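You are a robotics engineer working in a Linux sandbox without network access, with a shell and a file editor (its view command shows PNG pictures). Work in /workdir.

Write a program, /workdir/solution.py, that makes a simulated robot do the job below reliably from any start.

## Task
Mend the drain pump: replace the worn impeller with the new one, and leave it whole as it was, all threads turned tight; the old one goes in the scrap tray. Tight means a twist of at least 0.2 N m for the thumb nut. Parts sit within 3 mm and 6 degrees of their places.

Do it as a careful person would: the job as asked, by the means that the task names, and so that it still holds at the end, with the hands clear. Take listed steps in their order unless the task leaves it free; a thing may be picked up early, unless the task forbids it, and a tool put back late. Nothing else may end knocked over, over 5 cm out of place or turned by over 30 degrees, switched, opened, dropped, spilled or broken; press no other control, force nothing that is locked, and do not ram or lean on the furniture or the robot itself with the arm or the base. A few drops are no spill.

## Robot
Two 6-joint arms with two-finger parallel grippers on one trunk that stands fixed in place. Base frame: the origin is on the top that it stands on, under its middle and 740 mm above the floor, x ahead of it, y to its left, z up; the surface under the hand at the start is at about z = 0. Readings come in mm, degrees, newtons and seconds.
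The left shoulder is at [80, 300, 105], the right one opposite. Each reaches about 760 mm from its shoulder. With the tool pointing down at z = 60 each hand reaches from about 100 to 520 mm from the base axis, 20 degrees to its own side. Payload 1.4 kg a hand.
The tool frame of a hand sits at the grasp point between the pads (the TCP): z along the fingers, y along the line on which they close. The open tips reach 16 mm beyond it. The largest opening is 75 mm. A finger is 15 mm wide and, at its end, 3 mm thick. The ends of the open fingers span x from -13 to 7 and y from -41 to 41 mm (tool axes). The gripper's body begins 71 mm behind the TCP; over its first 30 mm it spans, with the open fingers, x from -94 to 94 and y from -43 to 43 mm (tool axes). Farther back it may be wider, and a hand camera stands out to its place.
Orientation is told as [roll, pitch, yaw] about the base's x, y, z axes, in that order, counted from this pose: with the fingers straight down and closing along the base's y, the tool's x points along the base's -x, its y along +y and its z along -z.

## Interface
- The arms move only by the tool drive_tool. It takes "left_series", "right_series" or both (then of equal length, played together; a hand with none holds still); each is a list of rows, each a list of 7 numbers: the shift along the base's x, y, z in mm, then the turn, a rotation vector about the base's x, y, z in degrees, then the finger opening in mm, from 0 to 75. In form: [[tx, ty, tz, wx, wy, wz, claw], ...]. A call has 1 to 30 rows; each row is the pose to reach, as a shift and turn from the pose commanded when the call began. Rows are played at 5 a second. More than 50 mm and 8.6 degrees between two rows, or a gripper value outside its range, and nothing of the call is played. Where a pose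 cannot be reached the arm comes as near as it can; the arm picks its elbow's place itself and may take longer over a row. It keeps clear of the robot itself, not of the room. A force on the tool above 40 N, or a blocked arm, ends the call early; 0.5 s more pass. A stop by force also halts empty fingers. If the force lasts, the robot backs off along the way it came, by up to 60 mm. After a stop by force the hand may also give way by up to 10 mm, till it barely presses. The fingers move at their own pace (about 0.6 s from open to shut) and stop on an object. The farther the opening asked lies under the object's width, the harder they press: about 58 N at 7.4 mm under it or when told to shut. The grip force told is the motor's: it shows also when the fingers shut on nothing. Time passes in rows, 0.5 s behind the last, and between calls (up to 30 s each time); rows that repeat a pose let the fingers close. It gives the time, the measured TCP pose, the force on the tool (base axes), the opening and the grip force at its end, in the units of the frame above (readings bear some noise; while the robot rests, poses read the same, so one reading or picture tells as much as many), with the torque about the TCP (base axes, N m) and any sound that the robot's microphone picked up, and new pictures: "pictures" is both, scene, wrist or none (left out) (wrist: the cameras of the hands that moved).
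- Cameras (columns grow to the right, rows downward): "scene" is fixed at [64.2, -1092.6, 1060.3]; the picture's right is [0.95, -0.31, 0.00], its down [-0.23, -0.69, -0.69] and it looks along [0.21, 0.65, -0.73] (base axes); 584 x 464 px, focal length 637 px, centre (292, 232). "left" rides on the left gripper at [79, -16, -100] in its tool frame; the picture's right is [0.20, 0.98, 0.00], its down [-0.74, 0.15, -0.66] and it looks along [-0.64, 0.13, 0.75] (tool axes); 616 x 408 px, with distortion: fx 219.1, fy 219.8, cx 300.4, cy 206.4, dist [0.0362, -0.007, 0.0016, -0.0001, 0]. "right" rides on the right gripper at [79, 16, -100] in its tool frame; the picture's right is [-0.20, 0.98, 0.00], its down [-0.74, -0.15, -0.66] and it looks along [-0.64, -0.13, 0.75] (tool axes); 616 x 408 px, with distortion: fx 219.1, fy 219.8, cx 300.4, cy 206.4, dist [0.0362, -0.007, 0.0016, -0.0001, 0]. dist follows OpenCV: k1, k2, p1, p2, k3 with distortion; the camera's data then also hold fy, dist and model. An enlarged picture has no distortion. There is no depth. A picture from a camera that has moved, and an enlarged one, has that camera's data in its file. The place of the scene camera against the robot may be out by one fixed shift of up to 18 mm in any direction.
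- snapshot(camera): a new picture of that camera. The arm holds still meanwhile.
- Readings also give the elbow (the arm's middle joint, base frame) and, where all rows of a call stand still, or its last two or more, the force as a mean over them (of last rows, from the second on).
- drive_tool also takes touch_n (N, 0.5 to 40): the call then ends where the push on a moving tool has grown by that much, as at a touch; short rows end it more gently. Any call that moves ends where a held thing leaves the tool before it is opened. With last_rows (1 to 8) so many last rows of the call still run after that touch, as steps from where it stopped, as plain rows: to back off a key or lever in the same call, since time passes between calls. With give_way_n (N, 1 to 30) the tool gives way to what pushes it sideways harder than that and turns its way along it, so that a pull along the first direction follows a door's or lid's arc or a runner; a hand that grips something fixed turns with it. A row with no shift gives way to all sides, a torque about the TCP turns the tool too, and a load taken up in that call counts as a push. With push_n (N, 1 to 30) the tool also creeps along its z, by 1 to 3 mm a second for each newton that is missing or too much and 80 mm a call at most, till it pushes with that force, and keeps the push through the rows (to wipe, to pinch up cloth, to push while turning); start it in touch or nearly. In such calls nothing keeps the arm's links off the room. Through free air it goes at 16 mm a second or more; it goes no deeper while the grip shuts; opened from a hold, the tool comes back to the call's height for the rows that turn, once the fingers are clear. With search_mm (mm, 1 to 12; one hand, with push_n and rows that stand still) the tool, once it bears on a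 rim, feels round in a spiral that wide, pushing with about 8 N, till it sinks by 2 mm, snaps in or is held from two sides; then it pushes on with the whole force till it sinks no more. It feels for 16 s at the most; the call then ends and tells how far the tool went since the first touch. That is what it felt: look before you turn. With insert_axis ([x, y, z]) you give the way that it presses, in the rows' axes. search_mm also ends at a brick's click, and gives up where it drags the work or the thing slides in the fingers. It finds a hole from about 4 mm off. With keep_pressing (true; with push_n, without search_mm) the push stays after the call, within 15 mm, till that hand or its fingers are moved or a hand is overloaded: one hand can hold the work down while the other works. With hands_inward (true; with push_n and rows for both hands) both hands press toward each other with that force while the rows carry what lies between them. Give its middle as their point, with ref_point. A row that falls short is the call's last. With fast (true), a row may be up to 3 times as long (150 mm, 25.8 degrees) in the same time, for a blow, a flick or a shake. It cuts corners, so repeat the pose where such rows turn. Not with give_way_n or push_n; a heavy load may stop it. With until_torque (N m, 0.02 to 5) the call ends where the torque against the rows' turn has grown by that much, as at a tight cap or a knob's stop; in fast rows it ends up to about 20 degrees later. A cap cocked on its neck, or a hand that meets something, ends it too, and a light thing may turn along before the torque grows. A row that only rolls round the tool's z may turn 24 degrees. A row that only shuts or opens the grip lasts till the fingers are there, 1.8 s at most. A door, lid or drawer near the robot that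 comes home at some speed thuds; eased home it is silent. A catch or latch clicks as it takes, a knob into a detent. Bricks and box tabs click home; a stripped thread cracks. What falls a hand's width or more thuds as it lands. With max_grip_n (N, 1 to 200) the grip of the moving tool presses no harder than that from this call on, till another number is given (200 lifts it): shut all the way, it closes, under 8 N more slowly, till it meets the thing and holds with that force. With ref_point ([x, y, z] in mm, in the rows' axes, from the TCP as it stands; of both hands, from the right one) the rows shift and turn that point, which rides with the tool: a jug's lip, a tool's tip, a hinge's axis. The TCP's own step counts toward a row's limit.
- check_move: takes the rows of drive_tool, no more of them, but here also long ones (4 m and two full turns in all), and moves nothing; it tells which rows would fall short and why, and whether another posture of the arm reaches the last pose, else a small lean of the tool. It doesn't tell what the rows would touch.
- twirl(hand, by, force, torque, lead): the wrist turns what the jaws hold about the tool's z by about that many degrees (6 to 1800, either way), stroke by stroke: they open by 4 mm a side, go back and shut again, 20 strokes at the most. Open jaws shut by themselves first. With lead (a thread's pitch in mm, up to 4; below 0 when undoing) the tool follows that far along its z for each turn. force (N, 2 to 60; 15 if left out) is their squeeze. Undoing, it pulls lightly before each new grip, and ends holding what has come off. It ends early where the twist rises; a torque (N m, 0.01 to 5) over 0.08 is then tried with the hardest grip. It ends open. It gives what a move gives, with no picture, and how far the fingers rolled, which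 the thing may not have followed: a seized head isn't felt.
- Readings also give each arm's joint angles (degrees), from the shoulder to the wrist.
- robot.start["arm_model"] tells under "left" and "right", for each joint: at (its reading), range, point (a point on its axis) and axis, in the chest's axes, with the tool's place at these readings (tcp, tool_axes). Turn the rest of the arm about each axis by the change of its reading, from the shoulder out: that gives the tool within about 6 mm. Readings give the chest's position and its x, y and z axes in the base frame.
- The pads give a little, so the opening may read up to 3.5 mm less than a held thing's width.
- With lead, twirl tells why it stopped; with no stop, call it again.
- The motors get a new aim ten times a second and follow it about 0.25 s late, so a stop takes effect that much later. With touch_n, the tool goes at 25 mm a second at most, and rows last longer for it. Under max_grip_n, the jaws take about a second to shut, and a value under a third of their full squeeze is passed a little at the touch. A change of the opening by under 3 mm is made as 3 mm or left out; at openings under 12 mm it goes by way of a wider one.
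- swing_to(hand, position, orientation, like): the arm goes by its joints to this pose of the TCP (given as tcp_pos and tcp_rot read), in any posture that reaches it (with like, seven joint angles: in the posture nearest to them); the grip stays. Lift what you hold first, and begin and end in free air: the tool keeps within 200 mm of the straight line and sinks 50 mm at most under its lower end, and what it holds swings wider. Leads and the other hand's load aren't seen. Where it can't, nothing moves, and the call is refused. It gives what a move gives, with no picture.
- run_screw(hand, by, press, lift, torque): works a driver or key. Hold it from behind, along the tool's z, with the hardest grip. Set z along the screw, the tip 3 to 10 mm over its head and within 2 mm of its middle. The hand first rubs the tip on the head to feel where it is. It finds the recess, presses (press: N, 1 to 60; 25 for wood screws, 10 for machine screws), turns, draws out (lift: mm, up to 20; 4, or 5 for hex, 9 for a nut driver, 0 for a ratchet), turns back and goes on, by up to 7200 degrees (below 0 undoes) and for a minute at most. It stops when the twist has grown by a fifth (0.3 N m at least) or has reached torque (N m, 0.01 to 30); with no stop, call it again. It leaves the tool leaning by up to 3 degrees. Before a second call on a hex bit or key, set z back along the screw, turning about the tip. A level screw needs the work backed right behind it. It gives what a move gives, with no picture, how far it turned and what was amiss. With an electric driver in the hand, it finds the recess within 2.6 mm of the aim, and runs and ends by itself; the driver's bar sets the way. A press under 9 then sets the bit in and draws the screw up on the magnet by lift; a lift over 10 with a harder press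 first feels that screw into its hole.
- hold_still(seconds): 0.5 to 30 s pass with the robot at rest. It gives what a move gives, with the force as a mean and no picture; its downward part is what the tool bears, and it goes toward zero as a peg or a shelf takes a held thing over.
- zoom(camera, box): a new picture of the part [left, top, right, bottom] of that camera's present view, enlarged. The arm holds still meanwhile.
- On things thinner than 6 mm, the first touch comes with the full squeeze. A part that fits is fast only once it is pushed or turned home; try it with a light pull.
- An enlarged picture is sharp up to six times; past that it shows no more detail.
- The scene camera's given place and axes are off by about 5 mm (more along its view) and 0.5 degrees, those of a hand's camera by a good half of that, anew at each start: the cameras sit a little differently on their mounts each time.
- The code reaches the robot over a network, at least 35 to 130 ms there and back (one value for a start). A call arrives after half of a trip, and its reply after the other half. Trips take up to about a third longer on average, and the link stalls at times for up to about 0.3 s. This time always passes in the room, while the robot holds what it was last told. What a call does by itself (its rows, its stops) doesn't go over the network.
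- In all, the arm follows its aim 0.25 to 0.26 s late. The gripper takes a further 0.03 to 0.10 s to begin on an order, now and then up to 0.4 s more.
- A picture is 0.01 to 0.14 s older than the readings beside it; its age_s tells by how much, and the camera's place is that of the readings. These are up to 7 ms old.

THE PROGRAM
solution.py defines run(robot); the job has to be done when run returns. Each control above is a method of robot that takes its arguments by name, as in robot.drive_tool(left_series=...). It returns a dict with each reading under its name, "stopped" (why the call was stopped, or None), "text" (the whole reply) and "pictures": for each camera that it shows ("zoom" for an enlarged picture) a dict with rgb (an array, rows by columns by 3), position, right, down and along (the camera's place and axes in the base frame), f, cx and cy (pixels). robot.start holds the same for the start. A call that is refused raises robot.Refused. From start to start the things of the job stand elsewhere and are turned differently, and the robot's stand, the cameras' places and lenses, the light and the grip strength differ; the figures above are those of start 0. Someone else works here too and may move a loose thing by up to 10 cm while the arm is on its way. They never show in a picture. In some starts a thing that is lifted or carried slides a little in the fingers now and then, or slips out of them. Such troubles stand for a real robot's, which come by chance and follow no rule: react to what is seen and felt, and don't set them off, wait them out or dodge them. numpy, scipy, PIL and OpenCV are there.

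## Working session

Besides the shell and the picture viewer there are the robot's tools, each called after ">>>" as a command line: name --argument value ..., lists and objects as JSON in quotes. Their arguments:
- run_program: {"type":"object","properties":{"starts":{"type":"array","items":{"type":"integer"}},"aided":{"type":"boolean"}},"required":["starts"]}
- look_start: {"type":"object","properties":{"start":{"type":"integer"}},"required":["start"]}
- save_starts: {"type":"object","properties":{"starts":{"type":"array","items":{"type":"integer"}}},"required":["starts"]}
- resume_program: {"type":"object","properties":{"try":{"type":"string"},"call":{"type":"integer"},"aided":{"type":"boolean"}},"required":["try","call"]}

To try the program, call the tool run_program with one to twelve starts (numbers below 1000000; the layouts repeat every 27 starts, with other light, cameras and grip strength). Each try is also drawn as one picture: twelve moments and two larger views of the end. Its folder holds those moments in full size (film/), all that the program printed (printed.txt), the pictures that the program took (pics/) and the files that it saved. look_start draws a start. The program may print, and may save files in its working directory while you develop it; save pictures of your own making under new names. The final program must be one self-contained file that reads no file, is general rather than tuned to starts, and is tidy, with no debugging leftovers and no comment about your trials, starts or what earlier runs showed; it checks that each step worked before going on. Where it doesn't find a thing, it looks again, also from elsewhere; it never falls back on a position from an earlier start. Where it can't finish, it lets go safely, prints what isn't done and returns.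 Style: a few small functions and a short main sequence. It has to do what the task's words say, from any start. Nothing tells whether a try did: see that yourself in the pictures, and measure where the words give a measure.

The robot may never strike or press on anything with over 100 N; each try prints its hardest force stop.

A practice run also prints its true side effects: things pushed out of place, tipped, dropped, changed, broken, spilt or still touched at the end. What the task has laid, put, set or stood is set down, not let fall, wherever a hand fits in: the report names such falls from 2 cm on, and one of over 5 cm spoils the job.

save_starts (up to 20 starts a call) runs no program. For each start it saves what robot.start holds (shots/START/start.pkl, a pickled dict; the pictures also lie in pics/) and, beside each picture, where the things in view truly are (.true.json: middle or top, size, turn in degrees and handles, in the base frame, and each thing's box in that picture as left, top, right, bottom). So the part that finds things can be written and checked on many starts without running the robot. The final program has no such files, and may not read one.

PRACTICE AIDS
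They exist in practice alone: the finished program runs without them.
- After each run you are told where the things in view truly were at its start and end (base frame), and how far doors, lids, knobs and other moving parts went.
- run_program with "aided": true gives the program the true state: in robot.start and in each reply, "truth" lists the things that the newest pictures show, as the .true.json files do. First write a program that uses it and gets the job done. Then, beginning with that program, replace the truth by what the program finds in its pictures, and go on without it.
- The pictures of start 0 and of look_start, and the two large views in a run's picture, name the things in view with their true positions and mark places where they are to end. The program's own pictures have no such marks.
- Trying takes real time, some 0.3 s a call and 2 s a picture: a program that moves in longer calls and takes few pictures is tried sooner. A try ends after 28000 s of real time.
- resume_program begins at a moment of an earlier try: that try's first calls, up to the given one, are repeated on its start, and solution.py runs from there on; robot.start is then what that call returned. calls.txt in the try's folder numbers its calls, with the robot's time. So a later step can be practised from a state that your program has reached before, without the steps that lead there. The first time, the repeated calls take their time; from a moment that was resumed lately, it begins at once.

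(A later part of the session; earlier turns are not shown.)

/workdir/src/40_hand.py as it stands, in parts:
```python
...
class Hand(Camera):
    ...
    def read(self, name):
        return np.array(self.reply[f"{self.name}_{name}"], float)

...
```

```bash
cd /workdir && cat src/60* src/70*
```

```text
# ---------------------------------------------------------------- taking, setting down and fitting

NEAR, FAR = 4, 18  # mm that a part may be off after a small move and after a long one


def sight(cell, hand, part, slack, base=None):
    """From one close picture, correct the pose of a part and of the one that it is on or above."""
    base = base or (part.carrier if isinstance(part.carrier, Part) else part)
    middle = 0.6 * part.middle + 0.4 * base.middle
    view = hand.look(middle, 1.3 * norm(part.middle - middle) + part.radius + 8 + 1.5 * slack)
    if not cell.see(hand, view, base, slack, (0, -12, 12) if slack > NEAR and base.period > 15 else (0,)):
        raise base.missing()
    if part is not base and not any(cell.see(hand, view, part, doubt) for doubt in (2, 8)):
        raise part.missing()


def line_up(hand, look, goal, tolerance):
    """Look and move by turns until the hand stands at the pose that `goal` gives."""
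    for attempt in range(10):
        look(NEAR if attempt else FAR)
        miss = apply(goal(), GRIP) - apply(hand.pose, GRIP)
        turned = norm(turn_between(hand.pose, goal()))
        note("  miss", miss, turned, hand.sag * 10)  # dev
        if max(norm(miss[:2]), abs(miss[2]) / 2, turned / 2) < tolerance * (1 + 0.15 * attempt):
            return
        hand.reach(goal())
    raise Trouble("the hand does not come to rest where it should")


def effort(hand, posts, tool, lift):
    return strain(hand, posts, tool, lift) + (joint_angles(hand.name, tool)[5] / 50) ** 2


def plan_grip(cell, part, target):
    """The hand, and its pose in the part's frame, that best serve both to take and to deliver it."""
    options = []
    for hand, lean in itertools.product(cell.hands, (10, 18, 26, 34)):
        posts, grips = cell.posts(), [gripping(UP * part.grip, yaw, lean) for yaw in range(0, 360, 15)]
        taking, giving = ([effort(hand, posts, frame @ grip, part.entry + 15) for grip in grips]
                          for frame in (part.pose, target))
        stride = part.period // 15
        options += [(taking[i] + min(giving[i % stride::stride]) + (lean / 15) ** 2 + 3 * (hand is not cell.busy),
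                     hand, grip) for i, grip in enumerate(grips)]
    cost, hand, grip = min(options, key=lambda option: option[0])
    note(" plan", part.name, cost, hand.name)  # dev
    if cost > 300:
        raise (cell.pump if part.carrier is cell.pump else part).missing()
    return hand, grip


def best_turn(cell, part, target):
    """Of the ways in which a held part may stand at a target, the easiest, in the target's frame."""
    hand, posts = part.carrier, cell.posts()
    return min(part.turns(), key=lambda way: effort(hand, posts, target @ way @ inv(part.local), part.entry + 15))


def hover(cell, part):
    """Take a hand to where it has a good look at a part."""
    hand, grip = plan_grip(cell, part, part.pose)
    travel(cell, hand, raised(part.pose @ grip, 50), 75)
    return hand


def straddle(cell, hand, part, grip, claw):
    """Bring the open fingers down on both sides of a part."""
    above = part.height - part.grip + 10
    travel(cell, hand, raised(grip(), above + 30), claw)
    line_up(hand, lambda slack: sight(cell, hand, part, slack), lambda: raised(grip(), above), 1.3)
    hand.rise(apply(grip(), GRIP)[2] - apply(hand.pose, GRIP)[2], step=7)


def lift(cell, hand, part):
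    """Raise a gripped part. One that is still fast on the pump is only pulled lightly, and left."""
    before, pull = hand.pose[2, 3], 3.5 + 0.013 * norm(part.middle - hand.shoulder)
    support, local = part.carrier, part.local
    part.settle(part.pose, hand)
    hand.rise(pull, step=4)
    note("  lift", hand.pose[2, 3] - before)  # dev
    if support is cell.pump:
        if hand.pose[2, 3] < before + 3:
            part.carrier, part.local = support, local
            hand.rise(-pull)
            return False
        hand.rise(part.entry + 5, step=4)
    return True


def pick(cell, hand, part, grip):
    """Grip a part with the tool at a pose in the part's frame, and lift it."""
    straddle(cell, hand, part, lambda: part.pose @ grip, part.width + 16)
    sight(cell, hand, part, NEAR)
    hand.set_claw(part.width - 5)
    if not hand.grips or abs(hand.gap - part.width) > 3.5:
        raise part.missing()
    if not lift(cell, hand, part):
        raise Trouble(f"the {part.name} does not come off")


def let_go(part, support):
    hand = part.carrier
    part.settle(part.pose, support)
    hand.set_claw(part.width + 16)
    hand.rise(part.height - part.grip + 25, step=8)


def parking_spot(cell, hand, part):
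    """A pose on the bare bench near the pump, with room for the hand and within its easy reach."""
    free = cell.bare.copy()
    for other in cell.standing():
        if other is not part:
            free &= distances(other.middle) > other.radius + (40 if other.rough else 0)
    room = distance_transform_edt(free) * CELL - part.radius
    cost = (distances(part.middle) + 4 * (abs(distances(hand.shoulder) - 300) - 70).clip(0)
            + 3 * (60 - room).clip(0) + 1000 * (room < 25))
    return upright(*CELLS[np.unravel_index(cost.argmin(), cost.shape)])


def check_bare(cell, hand, part, spot):
    """Make sure that nothing has come to lie where a part is to be set down."""
    view, near = hand.overview(), distances(place_of(spot)) < part.radius + 8
    eye, solids = place_of(view.camera), hand.body() + placed(part.pose, part.model)
    open_to_view = np.zeros_like(near)
    open_to_view[near] = (first_hit(solids, eye, CELLS[near] - eye)[0] < 0) & view.shows(view.pixel(CELLS[near]))
    covered = binary_opening(open_to_view & ~bare_cells(view), iterations=2)
    note("  covered", covered.sum(), open_to_view.sum(), near.sum())  # dev
    if covered.any():
        cell.bare &= ~covered
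        raise Trouble(f"something lies where the {part.name} was to go")


def put_down(cell, part, support, target):
    """Lower a held part onto the pose that `target` gives, until it stands, and let it go."""
    hand, way = part.carrier, best_turn(cell, part, target())
    travel(cell, hand, raised(target() @ way @ inv(part.local), 50))
    sight(cell, hand, part, FAR if support else 2 * NEAR, support)
    if not support:
        check_bare(cell, hand, part, target())
    hand.reach(raised(target() @ way @ inv(part.local), 16))
    held_up = hand.lower(40)
    if held_up < 5:
        raise Trouble(f"the {part.name} found nothing to stand on")
    hand.rise(held_up - 2)
    let_go(part, support)
    sight(cell, hand, part, 2 * NEAR)


def tumble(cell, nut):
    """Take a nut that has fallen over and set it down upright, or else on its side and facing the hand."""
    posts, options, leans = cell.posts(), [], (-36, 0, 36)
    yaws = bearing(nut.pose[:3, 2]) + np.arange(0, 360, 180 if tilt_of(nut.pose) < 135 else 30)
    for hand in cell.hands:
        spot = apply(parking_spot(cell, hand, nut), UP * nut.grip)
        picks, drops = ([(tool, effort(hand, posts, tool, 20)) for tool in tools] for tools in (
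            [gripping(nut.middle, yaw, lean) for yaw in yaws for lean in leans],
            [gripping(spot, yaw, lean) for yaw in range(0, 360, 20) for lean in leans]))
        for (take_at, taking), (drop_at, dropping) in itertools.product(picks, drops):
            end = drop_at @ inv(take_at) @ nut.pose
            facing = end[:2, 2] @ (spot - hand.shoulder)[:2] / norm((spot - hand.shoulder)[:2])
            if abs(wrapped(tilt_of(end), 90)) < 27 and tilt_of(end) < 135:
                left_to_do = (60 + 20 * facing) * (tilt_of(end) > 45)
                options.append((taking + dropping + left_to_do, hand, inv(nut.pose) @ take_at, end))
    _, hand, grip, end = min(options, key=lambda option: option[0])
    note(" tumble", _, hand.name, tilt_of(nut.pose), tilt_of(end), joint_angles(hand.name, nut.pose @ grip))  # dev
    pick(cell, hand, nut, grip)
    put_down(cell, nut, None, lambda: end)


def take(cell, part, target):
    for _ in range(4):
        if tilt_of(part.pose) < 45:
            hand, grip = plan_grip(cell, part, target)
            return pick(cell, hand, part, grip)
        tumble(cell, part)
    raise Trouble(f"the {part.name} does not stand up")


def insert(cell, hand, part, nudge):
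    """Line a held part up over its seat and lower it until it is held up; tells how high it is then."""
    def goal():
        return cell.pump.pose @ raised(part.seat, part.entry + 4) @ nudge @ inv(part.local)

    def look(slack):
        sight(cell, hand, part, slack, cell.pump)
        sight(cell, hand, part, 2)

    line_up(hand, look, goal, 0.6)
    note("  lined", true_rel(cell, part))  # dev
    held_up = hand.lower(part.entry + 20)
    look(NEAR)
    note("  inserted", held_up, true_rel(cell, part))  # dev
    hand.rise(held_up - 2)
    return cell.over_seat(part)


def put_on_pump(cell, part, rests_at):
    """Thread a held part onto its studs or shaft, until it is at most `rests_at` over its seat."""
    hand = part.carrier
    part.seat = part.seat @ best_turn(cell, part, cell.pump.pose @ part.seat)
    travel(cell, hand, cell.pump.pose @ raised(part.seat, part.entry + 29) @ inv(part.local))
    for x, y in ((0, 0), (1.4, 0), (-1.4, 0), (0, 1.4), (0, -1.4)):
        height = insert(cell, hand, part, upright(x, y, 0, 50 * (x + y) / part.radius))
        if height < rests_at:
            let_go(part, cell.pump)
            sight(cell, hand, part, NEAR)
            note("  released", true_rel(cell, part))  # dev
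            return
        hand.rise(part.entry + 10 - height, step=4)
    raise Trouble(f"the {part.name} does not go home")


# ---------------------------------------------------------------- turning the nuts

PITCH, THREAD = 1.0, 6.0  # mm a turn; height over the seat at which a nut leaves its thread
OPEN, LIGHT, FIRM = 38.0, 22.5, 10.0  # finger openings asked for at a nut
TWIST = 0.32  # N m, beyond the joints' friction


def plan_strokes(cell, nut):
    """The hand, its lean and the yaws (in the pump's frame) between which it best turns a nut."""
    options = []
    for hand, lean in itertools.product(cell.hands, (10, 15, 20, 25)):
        posts = cell.posts()
        yaws = bearing(nut.middle - hand.shoulder) - yaw_of(cell.pump.pose) + np.arange(-110, 111, 10)
        strains = [strain(hand, posts, cell.pump.pose @ gripping(apply(nut.seat, UP * nut.grip), yaw, lean), 12)
                   for yaw in yaws]
        options += [(max(strains[i - 1:j + 2]) + 500 / (j - i) + (lean / 10) ** 2, hand, lean, yaws[i], yaws[j])
                    for i, j in itertools.combinations(range(1, len(yaws) - 1), 2) if j - i >= 6]
    note(" strokes", [round(float(v)) if not isinstance(v, Hand) else v.name for v in min(options, key=lambda option: option[0])])  # dev
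    return min(options, key=lambda option: option[0])[1:]


class Strokes:
    """A hand at a nut that turns it stroke by stroke; `way` is 1 to undo it and -1 to do it up."""

    def __init__(self, cell, nut, way):
        self.cell, self.nut, self.way, self.offset = cell, nut, way, np.zeros(3)
        self.hand, self.lean, *ends = plan_strokes(cell, nut)
        self.start, self.sweep = ends[way < 0], ends[1] - ends[0]
        self.lead, self.friction = PITCH * self.sweep / 360, []
        straddle(cell, self.hand, nut, lambda: self.grip(self.sweep / 2), OPEN)
        self.go_back(self.sweep / 2, gain=0.9)
        for _ in range(3):
            if norm(self.miss) > 1.5:
                self.go_back(self.sweep / 2, gain=0.7)

    @property
    def height(self):
        return self.cell.over_seat(self.nut)

    def grip(self, angle, press=0.0):
        """The tool's pose on the nut, so many degrees into a stroke."""
        point = place_of(self.nut.local) + UP * (self.nut.grip + self.way * PITCH * angle / 360 - press)
        return pose(self.offset) @ self.cell.pump.pose @ gripping(point, self.start + self.way * angle, self.lean)

    def twist(self):
        return -self.way * self.hand.read("ft_torque")[2]

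    def way_forth(self, press):
        return [self.grip(a, press) for a in (*np.linspace(0, self.sweep, 1 + int(np.ceil(self.sweep / 20))), self.sweep)]

    def way_back(self, angle):
        """Back to the start of the stroke and a little beyond, so that the joints' friction is taken up."""
        return [self.grip(a) for a in (angle, *np.linspace(angle, -10, 2 + int(angle / 20))[1:], 0)]

    def go_back(self, angle, gain=0.4):
        self.hand.play(self.way_back(angle), OPEN, swing=21)
        self.correct(gain)

    def correct(self, gain=0.4):
        """See where the nut is now, and centre the next stroke on it."""
        sight(self.cell, self.hand, self.nut, NEAR)
        self.miss = apply(self.grip(0), GRIP) - self.offset - apply(self.hand.pose, GRIP)
        self.offset = self.offset + gain * self.miss
        self.friction.append(self.twist())
        note("  stroke", self.height, self.miss, self.twist(), true('drain pump motor'), true_of(self.nut, self.nut.pose), int(time.time() - DEV['t0']))  # dev

    def quick(self, claw, press=0.0):
        forth, back = self.way_forth(press), self.way_back(self.sweep)
        self.hand.play([self.grip(0)] + forth + back, [OPEN] + [claw] * len(forth) + [OPEN] * len(back), swing=21)
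        self.correct()

    def draw_off(self):
        """A stroke with a light pull; tells whether the nut has come off."""
        self.hand.play([self.grip(0)] * 2, [OPEN, LIGHT])
        self.hand.play(self.way_forth(-2), swing=21)
        if lift(self.cell, self.hand, self.nut):
            return True
        self.go_back(self.sweep)
        return False

    def creep(self, angles, claw, limit, press=0.0):
        """Turn in steps until the twist has grown to a limit; gives the last angle and the twist."""
        self.hand.set_claw(claw)
        for angle in angles:
            self.hand.play([self.grip(angle, press)] * 2, swing=21)
            twist = self.twist() - np.median(self.friction)
            note("   creep", angle, twist, turn_between(self.hand.aim, self.hand.pose)[2], self.hand.read("force"), self.hand.gap)  # dev
            if twist > limit:
                break
        return angle, twist

    def careful(self):
        """A stroke that stops where the nut meets its seat, and then tightens; gives the twist."""
        angle, twist = self.creep(np.arange(20, self.sweep, 20), LIGHT, 0.13)
        if twist > 0.13:
            angle, twist = self.creep(angle + np.arange(0, 21, 2.5), FIRM, TWIST, press=8)
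            self.hand.play([self.grip(angle - 2)])
        self.hand.set_claw(OPEN)
        self.go_back(angle)
        return twist


def unscrew(cell, nut):
    """Turn a nut up its thread until the hand has it."""
    strokes = Strokes(cell, nut, 1)
    first = strokes.height
    for turned in np.arange(0, 3600, strokes.sweep):
        stuck = turned > 350 and strokes.height < first + 0.5
        if strokes.height < THREAD - 1.6 and turned < 2400:
            strokes.quick(LIGHT - stuck * turned / 250)
        elif strokes.draw_off():
            return
    raise Trouble("a thumb nut does not come undone")


def screw_tight(cell, nut):
    strokes = Strokes(cell, nut, -1)
    for _ in np.arange(0, 4500, strokes.sweep):
        if strokes.height > 1.1 + strokes.lead:
            strokes.quick(LIGHT, press=2 * (strokes.height > THREAD - 1))
        elif strokes.careful() > TWIST:
            strokes.hand.rise(30, step=8)
            return
    raise Trouble("a thumb nut does not get tight")
```

```bash
cd /workdir && cat src/80*; cat dev/devtools.py dev/build.sh dev/e21.py dev/sum.sh dev/ed.py dev/lib.py
```

```text
# ---------------------------------------------------------------- the job

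TRIES = 6


def study(cell, part):
    """See from close by how a part of the pump is turned, so that it can be put back that way."""
    hand = hover(cell, part)
    view = hand.look(cell.pump.middle, 110)
    if not cell.see(hand, view, cell.pump, FAR, (0, 120, 240) if part is cell.cover else (0,)):
        raise cell.pump.missing()
    cell.pump.yaws = yaw_of(cell.pump.pose) + np.arange(-45, 46, 15)
    if part is cell.worn:
        if not cell.see(hand, view, part, NEAR, range(0, 60, 10)):
            raise part.missing()
        cell.new.seat = part.seat = upright(z=PLATE_TOP, yaw=yaw_of(part.local))


def park(cell, part):
    """Take a part off the pump and stand it on the bench."""
    if part.carrier is cell.pump and part in cell.nuts:
        unscrew(cell, part)
    elif part.carrier is cell.pump:
        take(cell, part, parking_spot(cell, cell.busy, part))
    if part.carrier in cell.hands:
        spot = parking_spot(cell, part.carrier, part)
        put_down(cell, part, None, lambda: spot)


def scrap(cell, part):
    """Lay a part in the tray, or see that it still lies there."""
    def floor():
        return raised(cell.tray.pose, 4)

    if part.carrier is cell.tray:
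        return sight(cell, hover(cell, part), part, FAR)
    if part.carrier not in cell.hands:
        take(cell, part, floor())
    put_down(cell, part, cell.tray, floor)


def mount(cell, part):
    """Put a part on the pump, and do it up if it is a nut."""
    rests_at = THREAD + 2.5 if part in cell.nuts else 3
    if part.carrier not in cell.hands and (part.carrier is not cell.pump or cell.over_seat(part) > rests_at):
        take(cell, part, cell.pump.pose @ part.seat)
    if part.carrier in cell.hands:
        put_on_pump(cell, part, rests_at)
    if cell.over_seat(part) > rests_at:
        raise Trouble(f"the {part.name} has not gone home")
    if part in cell.nuts:
        screw_tight(cell, part)
    part.local = part.seat


def back_on_pump(cell, part):
    """Whether a part that has gone missing over the pump sits on its studs or its shaft."""
    if part.seat is None or norm((part.middle - cell.pump.middle)[:2]) > 100:
        return False
    part.carrier, part.local = cell.pump, raised(part.seat, THREAD / 2)
    with contextlib.suppress(Trouble):
        sight(cell, cell.busy, part, FAR)
    return part.known


def back_off(cell):
    """After trouble: let go of whatever is not carried, and rise."""
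    hand = cell.busy
    for part in cell.held(hand):
        if not hand.grips:
            part.settle(part.pose, None)
        part.lost = not hand.grips
    if not cell.held(hand):
        hand.set_claw(np.clip(hand.gap + 12, 45, 75))
    hand.rise(45)
    hand.sync()


def persist(cell, step, part):
    """Do a step; after trouble, back off, find out where things are and try again."""
    for attempt in range(TRIES):
        try:
            if attempt:
                back_off(cell)
            for other in cell.parts:
                if other.lost and not back_on_pump(cell, other):
                    find(cell, other)
            save_cell(cell)  # dev
            note("STEP", step.__name__, part.name, "call", DEV['calls'], int(time.time() - DEV['t0']))  # dev
            return step(cell, part)
        except Trouble as trouble:
            note("TROUBLE", trouble)  # dev
            reason = trouble
    raise reason


def plan(cell):
    return ([(study, cell.cover)] + [(park, nut) for nut in cell.nuts]
            + [(park, cell.cover), (study, cell.worn), (scrap, cell.worn), (mount, cell.new), (mount, cell.cover)]
            + [(mount, nut) for nut in cell.nuts] + [(scrap, cell.worn)])


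def run(robot):
    cell = Cell(robot)
    steps = plan(cell)
    try:
        survey(cell)
        while steps:
            persist(cell, *steps[0])
            del steps[0]
    except Trouble as trouble:
        print(f"Gave up: {trouble}. Not done:", ", ".join(f"{step.__name__} the {part.name}" for step, part in steps))
        with contextlib.suppress(Trouble):
            back_off(cell)
            for part in cell.held(cell.busy):
                persist(cell, park, part)
    with contextlib.suppress(Trouble):
        retire(cell)
    note("DONE", DEV['calls'], int(time.time() - DEV['t0']))  # dev
# ---- dev tools
import pickle, time
from PIL import Image
np.set_printoptions(precision=1, suppress=True, linewidth=220)
DEV = dict(n=0, view=None, truth=[], t0=time.time(), calls=0)
def note(*x):
    with open('log.txt', 'a') as f:
        print(*[round(float(v), 2) if isinstance(v, (float, np.floating)) else v for v in x], file=f)
def mark(view, points, agree):
    if DEV['view'] is not view:
        DEV['view'] = view; DEV['n'] += 1; DEV['im'] = view.rgb.copy()
    for u, g in zip(view.pixel(points), agree):
        cv2.circle(DEV['im'], (int(round(u[0])), int(round(u[1]))), 1, (0, 255, 0) if g else (255, 0, 255), -1)
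    Image.fromarray(DEV['im']).save('fit%03d.jpg' % DEV['n'], quality=80)
def seen_truth(reply):
    DEV['truth'] = reply.get('truth', []); DEV['calls'] += 1
def true(*names):
    return [(*[int(v) for v in x['centre']], int(x['yaw']), x['tilt']) for x in DEV['truth'] if x['name'] in names]
def true_of(part, frame):
    t = true({'pump': 'drain pump motor', 'cover': 'pump cover'}.get(part.name, part.name))
    return min(t, key=lambda x: norm(np.array(x[:2]) - place_of(frame)[:2])) if t else ''
def trace(h, n, options):
    DEV['calls'] += 1
    extra = ' | '.join(l for l in h.reply['text'].split('\n') if not l.startswith(('clock', 'left_', 'right_', 'chest', 'right joints allow', 'left joints allow')))
    note('    .' if not extra.strip() else '  !!', DEV['calls'], h.reply['clock'], h.name[0], n, h.read('tcp_pos'), 'lag', place_of(h.pose) - place_of(h.aim), 'F', h.read('force'), 'T', (h.read('ft_torque') * 100).astype(int), 'gap', h.gap, float(h.read('gripper_force')), options or '', extra)
def euler(T): return Rotation.from_matrix(T[:3, :3]).as_euler('xyz', degrees=True)
def save_cell(cell, name=None):
    cams = cell.hands + [cell.scene]; robot = cams[0].robot
    keep = [(c, dict(c.__dict__)) for c in cams]
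    for c in cams:
        c.robot = None
        if hasattr(c, 'reply'): c.reply = {k: v for k, v in c.reply.items() if k not in ('pictures', 'arm_model')}
    def plain(o):
        d = dict(o.__dict__)
        for k in ('model', 'rough', 'lens', 'robot'): d.pop(k, None)
        if 'carrier' in d: d['carrier'] = None if o.carrier is None else (cell.parts + cell.hands).index(o.carrier)
        return d
    data = dict(parts=[plain(p) for p in cell.parts], cams=[plain(c) for c in cams], lens=[dict(c.lens.__dict__, rgb=None, looks=None) for c in cams],
                busy=cell.hands.index(cell.busy), bare=np.packbits(cell.bare), clutter=cell.clutter)
    for c, d in keep: c.__dict__.update(d)
    pickle.dump(data, open(name or 'cell%04d.pkl' % DEV['calls'], 'wb'))
def load_cell(robot, path):
    data = pickle.load(open(path, 'rb'))
    class Fake: pass
    fake = Fake(); fake.start = pickle.load(open('/workdir/shots/0/start.pkl', 'rb'))
    cell = Cell(fake)
    for p, d in zip(cell.parts, data['parts']):
        p.local, p.seat, p.lost, p.yaws = d['local'], d['seat'], d['lost'], d['yaws']; p.carrier = None if d['carrier'] is None else (cell.parts + cell.hands)[d['carrier']]
    for c, d, l in zip(cell.hands + [cell.scene], data['cams'], data['lens']):
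        c.__dict__.update(d); c.robot = robot; c.lens.__dict__.update(l)
    cell.busy = cell.hands[data['busy']]; cell.clutter = data['clutter']
    cell.bare = np.unpackbits(data['bare'])[:cell.bare.size].reshape(cell.bare.shape).astype(bool)
    return cell
def true_rel(cell, part):
    rel = inv(cell.pump.pose @ part.seat) @ part.pose
    t, p = true_of(part, part.pose), true('drain pump motor')
    out = 'seen %s %s' % (place_of(rel), euler(rel))
    if t and p:
        P = upright(*p[0][:2], 0, p[0][3] * 0 + [x['yaw'] for x in DEV['truth'] if x['name'] == 'drain pump motor'][0])
        out += ' true %s pump %s' % (t, p[0])
    return out
def resume(robot, path, first):
    cell = load_cell(robot, path)
    for step, part in plan(cell)[first:]:
        persist(cell, step, part)
    retire(cell)
    note("DONE")
#!/bin/bash
# build.sh [experiment]: dev build; build.sh final: clean build
cd /workdir
if [ "$1" = final ]; then cat src/*.py | grep -v '# dev$' > solution.py
else cat src/*.py dev/devtools.py ${1:+dev/$1.py} > solution.py; fi
python3 -m py_compile solution.py
def idle(cell, part): pass
def drop(cell, nut):
    rng = DEV.setdefault('rng', np.random.default_rng(int(abs(cell.pump.middle[0]))))
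    if nut.carrier not in cell.hands:
        if nut.carrier is cell.pump: unscrew(cell, nut)
        else: take(cell, nut, cell.pump.pose @ nut.seat)
    hand = nut.carrier
    way = best_turn(cell, nut, cell.pump.pose @ nut.seat)
    a = cell.pump.pose @ raised(nut.seat, 55) @ way @ inv(nut.local)
    spot = parking_spot(cell, hand, nut)
    b = raised(spot @ best_turn(cell, nut, spot) @ inv(nut.local), rng.uniform(60, 145))
    share = rng.uniform(0.1, 1)
    g = between(a, b, share); g[2, 3] = a[2, 3] if share < .8 else g[2, 3]
    travel(cell, hand, g)
    hand.set_claw(40); hand.set_claw(40); robot_wait(hand)
    nut.settle(nut.pose, None); nut.lost = True
    note("DROPPED", share, nut.middle)
    cell.scene.overview(); note("   truth", true('thumb nut'), true('drain pump motor'))
def robot_wait(hand): hand.robot.hold_still(seconds=4); DEV['calls'] += 1
def run(robot):
    cell = Cell(robot); survey(cell); persist(cell, study, cell.cover)
    nut = min(cell.nuts, key=lambda n: abs(norm(n.middle - cell.busy.shoulder) - 300))
    for k in range(7):
        try: persist(cell, drop, nut)
        except Trouble as t:
            note("GAVE UP", t)
            rest = [n for n in cell.nuts if n.carrier is cell.pump]
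            if len(rest) < 2: break
            nut.lost = False; nut.local = upright(2000); nut = rest[0]; back_off(cell)
TRIES = 3
#!/bin/bash
# sum.sh NNN : short summary of runs
for d in /workdir/runs/$1_*; do echo "== $d"; grep -E '^(STEP|TROUBLE|DONE|  !!| strokes)' $d/log.txt | cut -c1-${2:-170}; tail -${3:-4} $d/printed.txt | cut -c1-200; done
def sub(f,a,b,n=1):
    f='/workdir/src/'+f+'.py'; s=open(f).read(); assert s.count(a)>=1,(f,a); assert n==0 or s.count(a)==n,(f,a,s.count(a)); open(f,'w').write(s.replace(a,b))
def cut(f,a,b,new):
    """replace from the start of a up to (not including) b"""
    f='/workdir/src/'+f+'.py'; s=open(f).read(); i=s.index(a); j=s.index(b,i+1) if b else len(s); open(f,'w').write(s[:i]+new+s[j:])
# offline helpers: exec(open('dev/lib.py').read())
import glob,json,sys,os
sys.path.insert(0,'/workdir/dev')
for _f in sorted(glob.glob('/workdir/src/*.py'))+['/workdir/dev/devtools.py']: exec(compile(open(_f).read(),_f,'exec'))
from mont import mont
from scipy.optimize import least_squares
def note(*x): print(*[round(float(v), 2) if isinstance(v, (float, np.floating)) else v for v in x])
def mark(view,points,agree):
    im=getattr(view,'im',None)
    if im is None: im=view.im=view.rgb.copy()
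    for u,g in zip(view.pixel(points),agree): cv2.circle(im,(int(round(u[0])),int(round(u[1]))),1,(0,255,0) if g else (255,0,255),-1)
def load(f):
    p=json.load(open(f.replace('.png','.json'))); p['rgb']=np.array(Image.open(f).convert('RGB')); return p
def bundle(views,build,D,free,rounds=4,slack=(12,4,4),cols=3):
    """views: [View, guess, others]"""
    for it in range(rounds):
        m=build(D); data=[]
        for v in views:
            v[0].im=None
            T,q=fit(v[0],m,v[1],v[2],slack if it==0 else (2,1,1)); v[1]=T
            if it in (0,rounds-1): print(place_of(T),euler(T),round(q,2))
            sol=placed(T,m); pts,nor,st=visible_edges(v[0],sol,list(v[2])); px=v[0].pixel(pts)
            off,tr=nearest_edges(edge_response(v[0],px,nor,st,10),np.zeros(len(pts)),4 if it<rounds-2 else 2)
            # reference: nearest hull edge of owner
            refs=[]
            cand=[]
            for i,s in enumerate(sol):
                ring=cv2.convexHull(v[0].pixel(s.points).astype(np.float32),returnPoints=False)[:,0]
                cand+=[(i,a,b) for a,b in zip(ring,np.roll(ring,-1))]
            A=np.array([sol[i].points[a] for i,a,b in cand]);B=np.array([sol[i].points[b] for i,a,b in cand])
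            for p in pts:
                t=(((p-A)*(B-A)).sum(1)/(((B-A)**2).sum(1)+1e-9)).clip(0,1); k=norm(A+(B-A)*t[:,None]-p,axis=1).argmin(); refs.append((*cand[k],t[k]))
            data.append((refs,px+nor*off[:,None],nor,tr))
        cache={}
        def res(x):
            key=tuple(x[:len(free)])
            if key not in cache:
                m=build({**D,**dict(zip(free,x))}); cache[key]=[np.array([m[i].points[a]*(1-t)+m[i].points[b]*t for i,a,b,t in d[0]]) for d in data]
            out=[]
            for j,(v,(refs,tg,nor,tr)) in enumerate(zip(views,data)):
                c=x[len(free)+6*j:][:6]; T=pose(c[:3])@swung(v[1],apply(v[1],np.mean(cache[key][j],0)),c[3:])
                out.append(((v[0].pixel(apply(T,cache[key][j]))-tg)*nor).sum(1)*tr)
            return np.concatenate(out+[(x[:len(free)]-[D[k] for k in free])*.5])
        if free:
            s=least_squares(res,np.r_[[D[k] for k in free],np.zeros(6*len(views))],loss='cauchy',f_scale=1.,max_nfev=8,x_scale=1.)
            D.update(zip(free,s.x)); print({k:round(float(D[k]),2) for k in free})
    mont([v[0].im for v in views],cols=cols)
def look_at(view,u,v,r=3): return (view.looks[v-r:v+r+1,u-r:u+r+1].mean((0,1))/LOOK_WEIGHT).round(2).tolist()

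DEV['n']=0
def zooms(run):
    return sorted(glob.glob('/workdir/runs/%s/pics/*zoom*.png'%run), key=lambda f:int(os.path.basename(f).split('_')[0]))
import re
def nums(s): return [float(v) for v in re.findall(r'-?\d+\.?\d*', s)]
def seen(run):
    """list of (n, name, q, frame, line index), lines"""
    L=open('/workdir/runs/%s/log.txt'%run).read().split('\n'); out=[]
    for i,l in enumerate(L):
        m=re.match(r'   (see|spot) (\d+) ([a-z ]+) ([\d.]+) \[(.*?)\] \[(.*?)\]',l)
        if m: out.append((int(m[2]),m[3],float(m[4]),pose(nums(m[5]),Rotation.from_euler('xyz',nums(m[6]),degrees=True).as_matrix()),i))
    return out,L
def last_cell(run):
    return pickle.load(open(sorted(glob.glob('/workdir/runs/%s/cell*.pkl'%run))[-1],'rb'))
def hand_state(L,i):
    while not L[i].startswith(('    .','  !!')): i-=1
    w=L[i].split(); return {'l':0,'r':1}[w[3]], float(L[i].split('gap')[1].split()[0])
```

```bash
cd /workdir; grep -h '  !!' runs/031_*/log.txt | sed 's/.*gap [0-9.]* [0-9.-]* //' | cut -c1-220 | sort | uniq -c | sort -rn | head -30
```

```text
     71  stops so far: 1, the hardest at 42 N
     20 True stops so far: 1, the hardest at 42 N
     14  heard: thud
      3 sync stops so far: 1, the hardest at 42 N
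      3  the right forearm leant on something, up to 7 N
      2  the right forearm leant on something, up to 5 N
      2  left hand out of reach, approached as far as the arm can: row 1 (row 1: the arm would meet the robot's body; short by 7.0 mm and 0.0 degrees)
      1  the right forearm leant on something, up to 6 N
      1  the right forearm leant on something, up to 13 N
      1  the right forearm leant on something, up to 10 N
      1  stops so far: 1, the hardest at 42 N | stopped in row 6 (right hand): the force on the tool passed its limit at 42 N (the readings are from after the stop); the commanded pose is now the measured one
      1  stopped in row 4 (right hand): the held thing left the tool; the commanded pose is now the measured one
      1  stopped in row 1 (right hand): the held thing left the tool; the commanded pose is now the measured one
      1  right hand out of reach, approached as far as the arm can: row 2 (row 2: joint 4, 6 at its end (1 is at the shoulder); short by 10.0 mm and 0.0 degrees)
      1  right hand out of reach, approached as far as the arm can: row 1 (row 1: joint 4, 6 at its end (1 is at the shoulder); short by 9.0 mm and 1.0 degrees)
      1  right hand out of reach, approached as far as the arm can: row 1 (row 1: joint 4, 6 at its end (1 is at the shoulder); short by 7.0 mm and 1.0 degrees)
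      1  left hand out of reach, approached as far as the arm can: row 16 (row 16: the arm would meet the robot's body; short by 16.0 mm and 2.0 degrees)
      1  left hand out of reach, approached as far as the arm can: row 12 (row 12: the arm would meet the robot's body; short by 21.0 mm and 2.0 degrees)
      1  left hand out of reach, approached as far as the arm can: row 11 (row 11: the arm would meet the robot's body; short by 15.0 mm and 2.0 degrees)
      1  left hand out of reach, approached as far as the arm can: row 1 (row 1: the arm would meet the robot's body; short by 4.0 mm and 1.0 degrees)
      1  heard: thud | stops so far: 1, the hardest at 42 N
```

```bash
cd /workdir && for s in 13 2; do echo == $s; grep -E '^(STEP|TROUBLE|DONE|DROPPED|GAVE| tumble| plan|   truth)' runs/031_start$s/log.txt | cut -c1-200; done
```

```text
== 13
STEP study cover call 32 51
 plan cover 0.47 right
STEP drop thumb nut call 35 57
DROPPED 0.17 [219.8 -43.7 159.3]
   truth [(278, -147, 9, -53, 180), (240, 63, 99, -162, 0), (147, 34, 99, -162, 0)] [(202, 22, 51, -162, 0)]
STEP drop thumb nut call 88 335
 tumble 111.63 right 177.61 110.06 [ 31.1 -14.3 148.1  15.3 109.5 -29.1]
 tumble 43.43 right 92.52 92.52 [ 31.8  11.4 116.8  51.8  90.   50.2]
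 tumble 40.02 right 92.3 92.3 [ 39.1  13.9 113.1  53.1  90.   -0.4]
 tumble 40.04 right 92.25 92.25 [ 38.4  13.5 113.7  52.8  90.   -2.3]
TROUBLE the thumb nut does not stand up
STEP drop thumb nut call 190 487
 tumble 40.21 right 92.1 92.1 [ 40.1  13.6 113.5  53.   90.   -0.3]
 tumble 40.02 right 92.04 92.04 [ 38.6  13.5 113.7  52.8  90.   -1.4]
 tumble 40.05 right 91.96 91.96 [ 39.6  13.4 113.7  52.9  90.   -0.1]
 tumble 40.02 right 91.92 91.92 [ 39.4  13.3 113.8  52.9  90.   -0.9]
TROUBLE the thumb nut does not stand up
STEP drop thumb nut call 297 671
 tumble 40.02 right 92.09 92.09 [ 38.9  13.7 113.4  52.9  90.   -1.4]
 tumble 36.98 right 92.25 20.25 [ 34.5 -17.4 149.   12.5  93.5  -4.8]
 plan thumb nut 0.45 right
DROPPED 0.69 [260.5 -99.4 162.9]
   truth [(270, -143, 9, -153, 180), (240, 63, 99, -162, 0), (147, 34, 99, -162, 0)] [(202, 22, 51, -162, 0)]
STEP drop thumb nut call 358 738
 plan thumb nut 0.48 right
DROPPED 0.9 [ 255.4 -123.   126. ]
   truth [] []
STEP drop thumb nut call 381 763
 tumble 105.41 right 179.11 108.77 [ 16.6  -3.1 149.5  21.  124.  111.6]
 tumble 68.63 right 93.13 93.13 [ 29.6   2.9 125.3  51.8  90.  105.7]
 tumble 40.02 right 92.19 92.19 [ 38.3  15.1 111.4  53.5  90.   -1.2]
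 tumble 40.02 right 91.91 91.91 [ 39.3  15.9 110.6  53.6  90.   -1.1]
TROUBLE the thumb nut does not stand up
STEP drop thumb nut call 487 878
 tumble 40.04 right 92.08 92.08 [ 37.6  15.4 111.3  53.3  90.   -2. ]
 tumble 40.04 right 92.08 92.08 [ 37.8  15.8 110.7  53.5  90.   -2.2]
 tumble 40.04 right 92.1 92.1 [ 37.7  15.6 111.   53.4  90.   -1.9]
 tumble 40.04 right 92.1 92.1 [ 37.8  15.9 110.5  53.6  90.   -2.2]
TROUBLE the thumb nut does not stand up
STEP drop thumb nut call 593 983
 tumble 40.03 right 92.11 92.11 [ 37.9  16.3 110.1  53.6  90.   -2. ]
 tumble 40.03 right 92.29 92.29 [ 37.6  16.4 109.8  53.7  90.   -2. ]
 tumble 40.02 right 91.96 91.96 [ 39.   16.6 109.8  53.7  90.   -0.9]
 tumble 40.02 right 91.98 91.98 [ 38.8  16.9 109.3  53.8  90.   -0.9]
TROUBLE the thumb nut does not stand up
GAVE UP the thumb nut does not stand up
STEP drop thumb nut call 697 1086
DROPPED 0.21 [245.5  91.9 156.6]
   truth [(295, -130, 13, 131, 90), (279, 208, 9, 21, 180), (147, 34, 99, -161, 0)] [(202, 24, 51, -161, 0)]
STEP drop thumb nut call 757 1268
 tumble 79.23 left 178.26 107.12 [-14.5 -27.7 156.   17.7  77.5  17.8]
 tumble 22.3 left 94.13 22.13 [-34.  -19.2 147.7  26.9 117.1 -44.9]
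 plan thumb nut 0.46 left
DROPPED 0.99 [287.3 211.4 134.8]
   truth [(295, -130, 13, 131, 90), (287, 210, 9, 180, 0), (147, 34, 99, -161, 0)] [(202, 24, 51, -161, 0)]
STEP drop thumb nut call 823 1343
 plan thumb nut 0.47 left
DROPPED 0.92 [280.2 203.8  94.3]
   truth [(295, -130, 13, 131, 90), (335, 220, 9, 41, 180), (147, 34, 99, -161, 0)] [(202, 24, 51, -161, 0)]
== 2
STEP study cover call 32 47
 plan cover 0.46 right
STEP drop thumb nut call 35 52
DROPPED 0.26 [207.9 -21.2 164.3]
   truth [(207, -31, 9, -76, 0), (161, -125, 99, -19, 0), (253, -156, 99, -19, 0)] [(216, -114, 51, -19, 0)]
STEP drop thumb nut call 103 333
 plan thumb nut 76.14 left
TROUBLE the thumb nut is not where it should be
STEP drop thumb nut call 111 346
 plan thumb nut 32.58 left
DROPPED 0.93 [196.4 -46.5 145.3]
   truth [(57, 11, 13, -172, 90), (161, -125, 99, -18, 0), (253, -156, 99, -18, 0)] [(216, -114, 51, -19, 0)]
STEP drop thumb nut call 141 398
 tumble 212.3 left 91.34 91.34 [-88.6  21.1 103.   55.9  90.   -4.6]
TROUBLE the left arm stopped (out of reach)
TROUBLE the left arm stopped (out of reach)
TROUBLE the left arm stopped (out of reach)
GAVE UP the left arm stopped (out of reach)
STEP drop thumb nut call 147 404
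DROPPED 0.78 [161.   -3.2 170.3]
   truth [(57, 11, 13, -172, 90), (123, 148, 9, 8, 180), (246, -156, 99, -21, 0)] [(211, -112, 51, -21, 0)]
STEP drop thumb nut call 229 724
 tumble 225.62 left 91.14 91.14 [-89.6  24.1  99.2  56.7  90.   -5.8]
TROUBLE the left arm stopped (out of reach)
TROUBLE the left arm stopped (out of reach)
STEP drop thumb nut call 234 729
 tumble 225.62 left 91.14 91.14 [-89.6  24.1  99.2  56.7  90.   -5.8]
TROUBLE the left arm stopped (out of reach)
GAVE UP the left arm stopped (out of reach)
```

View /workdir/start0/pics/000_scene.png

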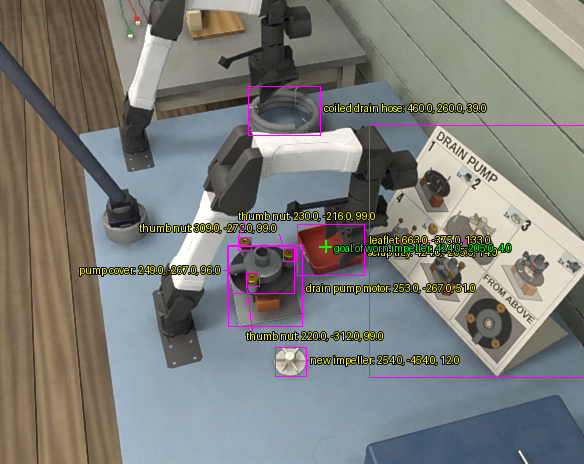

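```bash
cd /workdir && python3 - <<'E'
s=open('dev/devtools.py').read()
s=s.replace("'right joints allow', 'left joints allow')))","'right joints allow', 'left joints allow', 'stops so far')))")
open('dev/devtools.py','w').write(s)
E
grep -n 'leant' runs/031_*/log.txt | cut -c1-220; echo; for s in 32 24; do echo == $s; grep -nE '^(STEP|TROUBLE|DONE|DROPPED|GAVE| tumble| plan|   truth)' runs/031_start$s/log.txt | cut -c1-160; done
```

```text
runs/031_start13/log.txt:161:  !! 100 176.8 r 7 [ 282.1 -133.2   36.9] lag [2.6 0.5 1.5] F [ 0.5 -0.6  2.2] T [-1  3  7] gap 25.1 31.6  the right forearm leant on something, up to 13 N
runs/031_start13/log.txt:162:  !! 101 177.6 r 1 [ 281.3 -132.5   33.2] lag [1.8 1.2 0.8] F [-1.9 -0.3  2. ] T [-7  1  4] gap 25.1 31.5  the right forearm leant on something, up to 6 N
runs/031_start13/log.txt:163:  !! 102 178.4 r 1 [ 281.2 -132.5   31.1] lag [1.7 1.2 1.7] F [-0.6  0.7  2.5] T [-1  6  7] gap 25.1 32.2  the right forearm leant on something, up to 7 N
runs/031_start13/log.txt:164:  !! 103 179.3 r 1 [ 281.3 -132.5   28.6] lag [1.8 1.2 2.2] F [-0.6 -0.2  2.6] T [-5  4  6] gap 25.1 31.3  the right forearm leant on something, up to 7 N
runs/031_start13/log.txt:166:  !! 105 180.9 r 1 [ 282.  -131.    22.8] lag [2.5 2.7 2.4] F [-0.4  0.   3. ] T [-5  0  9] gap 25.1 31.8  the right forearm leant on something, up to 10 N
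runs/031_start13/log.txt:167:  !! 106 181.8 r 1 [ 281.7 -131.6   18.7] lag [2.2 2.1 1.3] F [-1.   0.5  3. ] T [-2  9  1] gap 25.1 31.8  the right forearm leant on something, up to 7 N
runs/031_start13/log.txt:168:  !! 107 182.6 r 1 [ 281.5 -131.3   17.3] lag [2.  2.4 2.9] F [1.3 0.3 3.5] T [-8 -9  6] gap 25.1 31.5  the right forearm leant on something, up to 5 N
runs/031_start13/log.txt:169:  !! 108 183.4 r 1 [ 280.  -130.7   16.9] lag [0.5 3.  5.5] F [ 0.5 -0.1  5.1] T [-5 -7  7] gap 25.1 31.5  the right forearm leant on something, up to 5 N

== 32
47:STEP study cover call 34 57
48: plan cover 1.44 right
53:STEP drop thumb nut call 37 63
157:DROPPED 0.38 [ 385.7 -391.2  153.7]
158:   truth [] []
161:STEP drop thumb nut call 99 384
162: tumble 86.9 right 179.53 108.0 [-34.1  11.8 119.9  34.7 123.7 -66.4]
194: tumble 61.18 right 92.22 92.22 [-35.9  23.3 100.   56.7  90.   63.6]
212:TROUBLE the right arm stopped (stopped in row 4 (right hand): the held thing left the tool; the commanded pose is now the measured one)
218:STEP drop thumb nut call 140 452
219: tumble 84.34 right 178.86 106.86 [-34.6  10.8 120.8  34.5 123.5 -65.8]
248: tumble 53.31 right 91.82 19.82 [-18.4  12.2 117.1  43.2  54.7  77.3]
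262:TROUBLE the right arm stopped (stopped in row 1 (right hand): the held thing left the tool; the commanded pose is now the measured one)
266:STEP drop thumb nut call 175 546
267: tumble 55.55 right 90.39 90.39 [-36.4  21.1 103.5  55.3  90.   62.5]
300: tumble 23.44 right 89.74 17.74 [-31.7  -3.4 137.9  10.1  96.7  -9.3]
319:TROUBLE the thumb nut is not where it should be
320:GAVE UP the thumb nut is not where it should be
323:STEP drop thumb nut call 215 637
464:DROPPED 0.18 [ 488.  -358.5  154.2]
465:   truth [(514, -385, 12, 173, 161), (442, -262, 99, -105, 0), (489, -509, 13, -54, 90)] [(456, -316, 51, -105, 0)]
471:STEP drop thumb nut call 298 853
472: tumble 80.5 right 88.79 88.79 [-30.1  45.3  65.   69.7  90.  114.3]
494:TROUBLE the right arm stopped (out of reach)
496:TROUBLE the right arm stopped (out of reach)
498:TROUBLE the right arm stopped (out of reach)
499:GAVE UP the right arm stopped (out of reach)
== 24
45:STEP study cover call 33 49
46: plan cover 1.45 right
51:STEP drop thumb nut call 36 55
155:DROPPED 0.32 [281.4 -65.1 156.8]
156:   truth [(282, -60, 9, -103, 0), (320, 71, 99, -167, 0), (226, 50, 99, -167, 0)] [(279, 33, 51, -167, 0)]
162:STEP drop thumb nut call 99 383
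163: plan thumb nut 40.42 right
183:DROPPED 0.14 [285.6 -42.3 155.9]
184:   truth [(226, -212, 13, -167, 90), (320, 71, 99, -167, 0), (226, 50, 99, -167, 0)] [(279, 33, 51, -167, 0)]
196:STEP drop thumb nut call 121 412
197: tumble 34.79 right 90.13 18.13 [ 59.3  19.4 125.2  63.1  66.1 -37.5]
226: plan thumb nut 0.46 right
246:DROPPED 0.61 [ 271.8 -120.4  157.7]
247:   truth [] []
250:STEP drop thumb nut call 161 498
251: tumble 85.96 right 179.38 107.69 [ 36.2 -29.8 156.5  17.6  94.8  -6.6]
285: tumble 28.81 right 94.55 22.55 [ 53.1 -18.2 147.6  26.9  62.1  46.7]
319: plan thumb nut 0.74 right
337:DROPPED 0.24 [277.7 -52.  158.6]
338:   truth [(277, -51, 9, -75, 0), (320, 71, 99, -167, 0), (226, 50, 99, -167, 0)] [(279, 33, 51, -167, 0)]
346:STEP drop thumb nut call 232 667
347: plan thumb nut 47.49 right
380:TROUBLE the hand does not come to rest where it should
384:STEP drop thumb nut call 256 727
385: plan thumb nut 52.78 right
394:TROUBLE the right arm stopped (stopped in row 6 (right hand): the force on the tool passed its limit at 42 N (the readings are from after the stop); the com
398:STEP drop thumb nut call 264 740
399: plan thumb nut 60.2 right
432:TROUBLE the hand does not come to rest where it should
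433:GAVE UP the hand does not come to rest where it should
437:STEP drop thumb nut call 288 796
534:DROPPED 0.4 [350.8 107.3 158.9]
535:   truth [(270, -47, 9, -77, 0), (381, 115, 9, -76, 180), (226, 51, 99, -167, 0)] [(280, 34, 51, -168, 0)]
538:STEP drop thumb nut call 343 973
539: tumble 102.25 left 179.71 108.15 [-19.9  28.4  96.7  58.2  54.1  95.4]
568: tumble 62.69 left 93.25 93.25 [-13.9  24.9  97.2  57.9  90.  -73.2]
601: tumble 23.77 left 91.42 19.42 [-21.9   3.  131.6   9.5  90.4  -0.5]
623:TROUBLE the thumb nut is not where it should be
626:STEP drop thumb nut call 407 1051
631:DROPPED 0.15 [329.6  84.5 155.6]
632:   truth [] []
```

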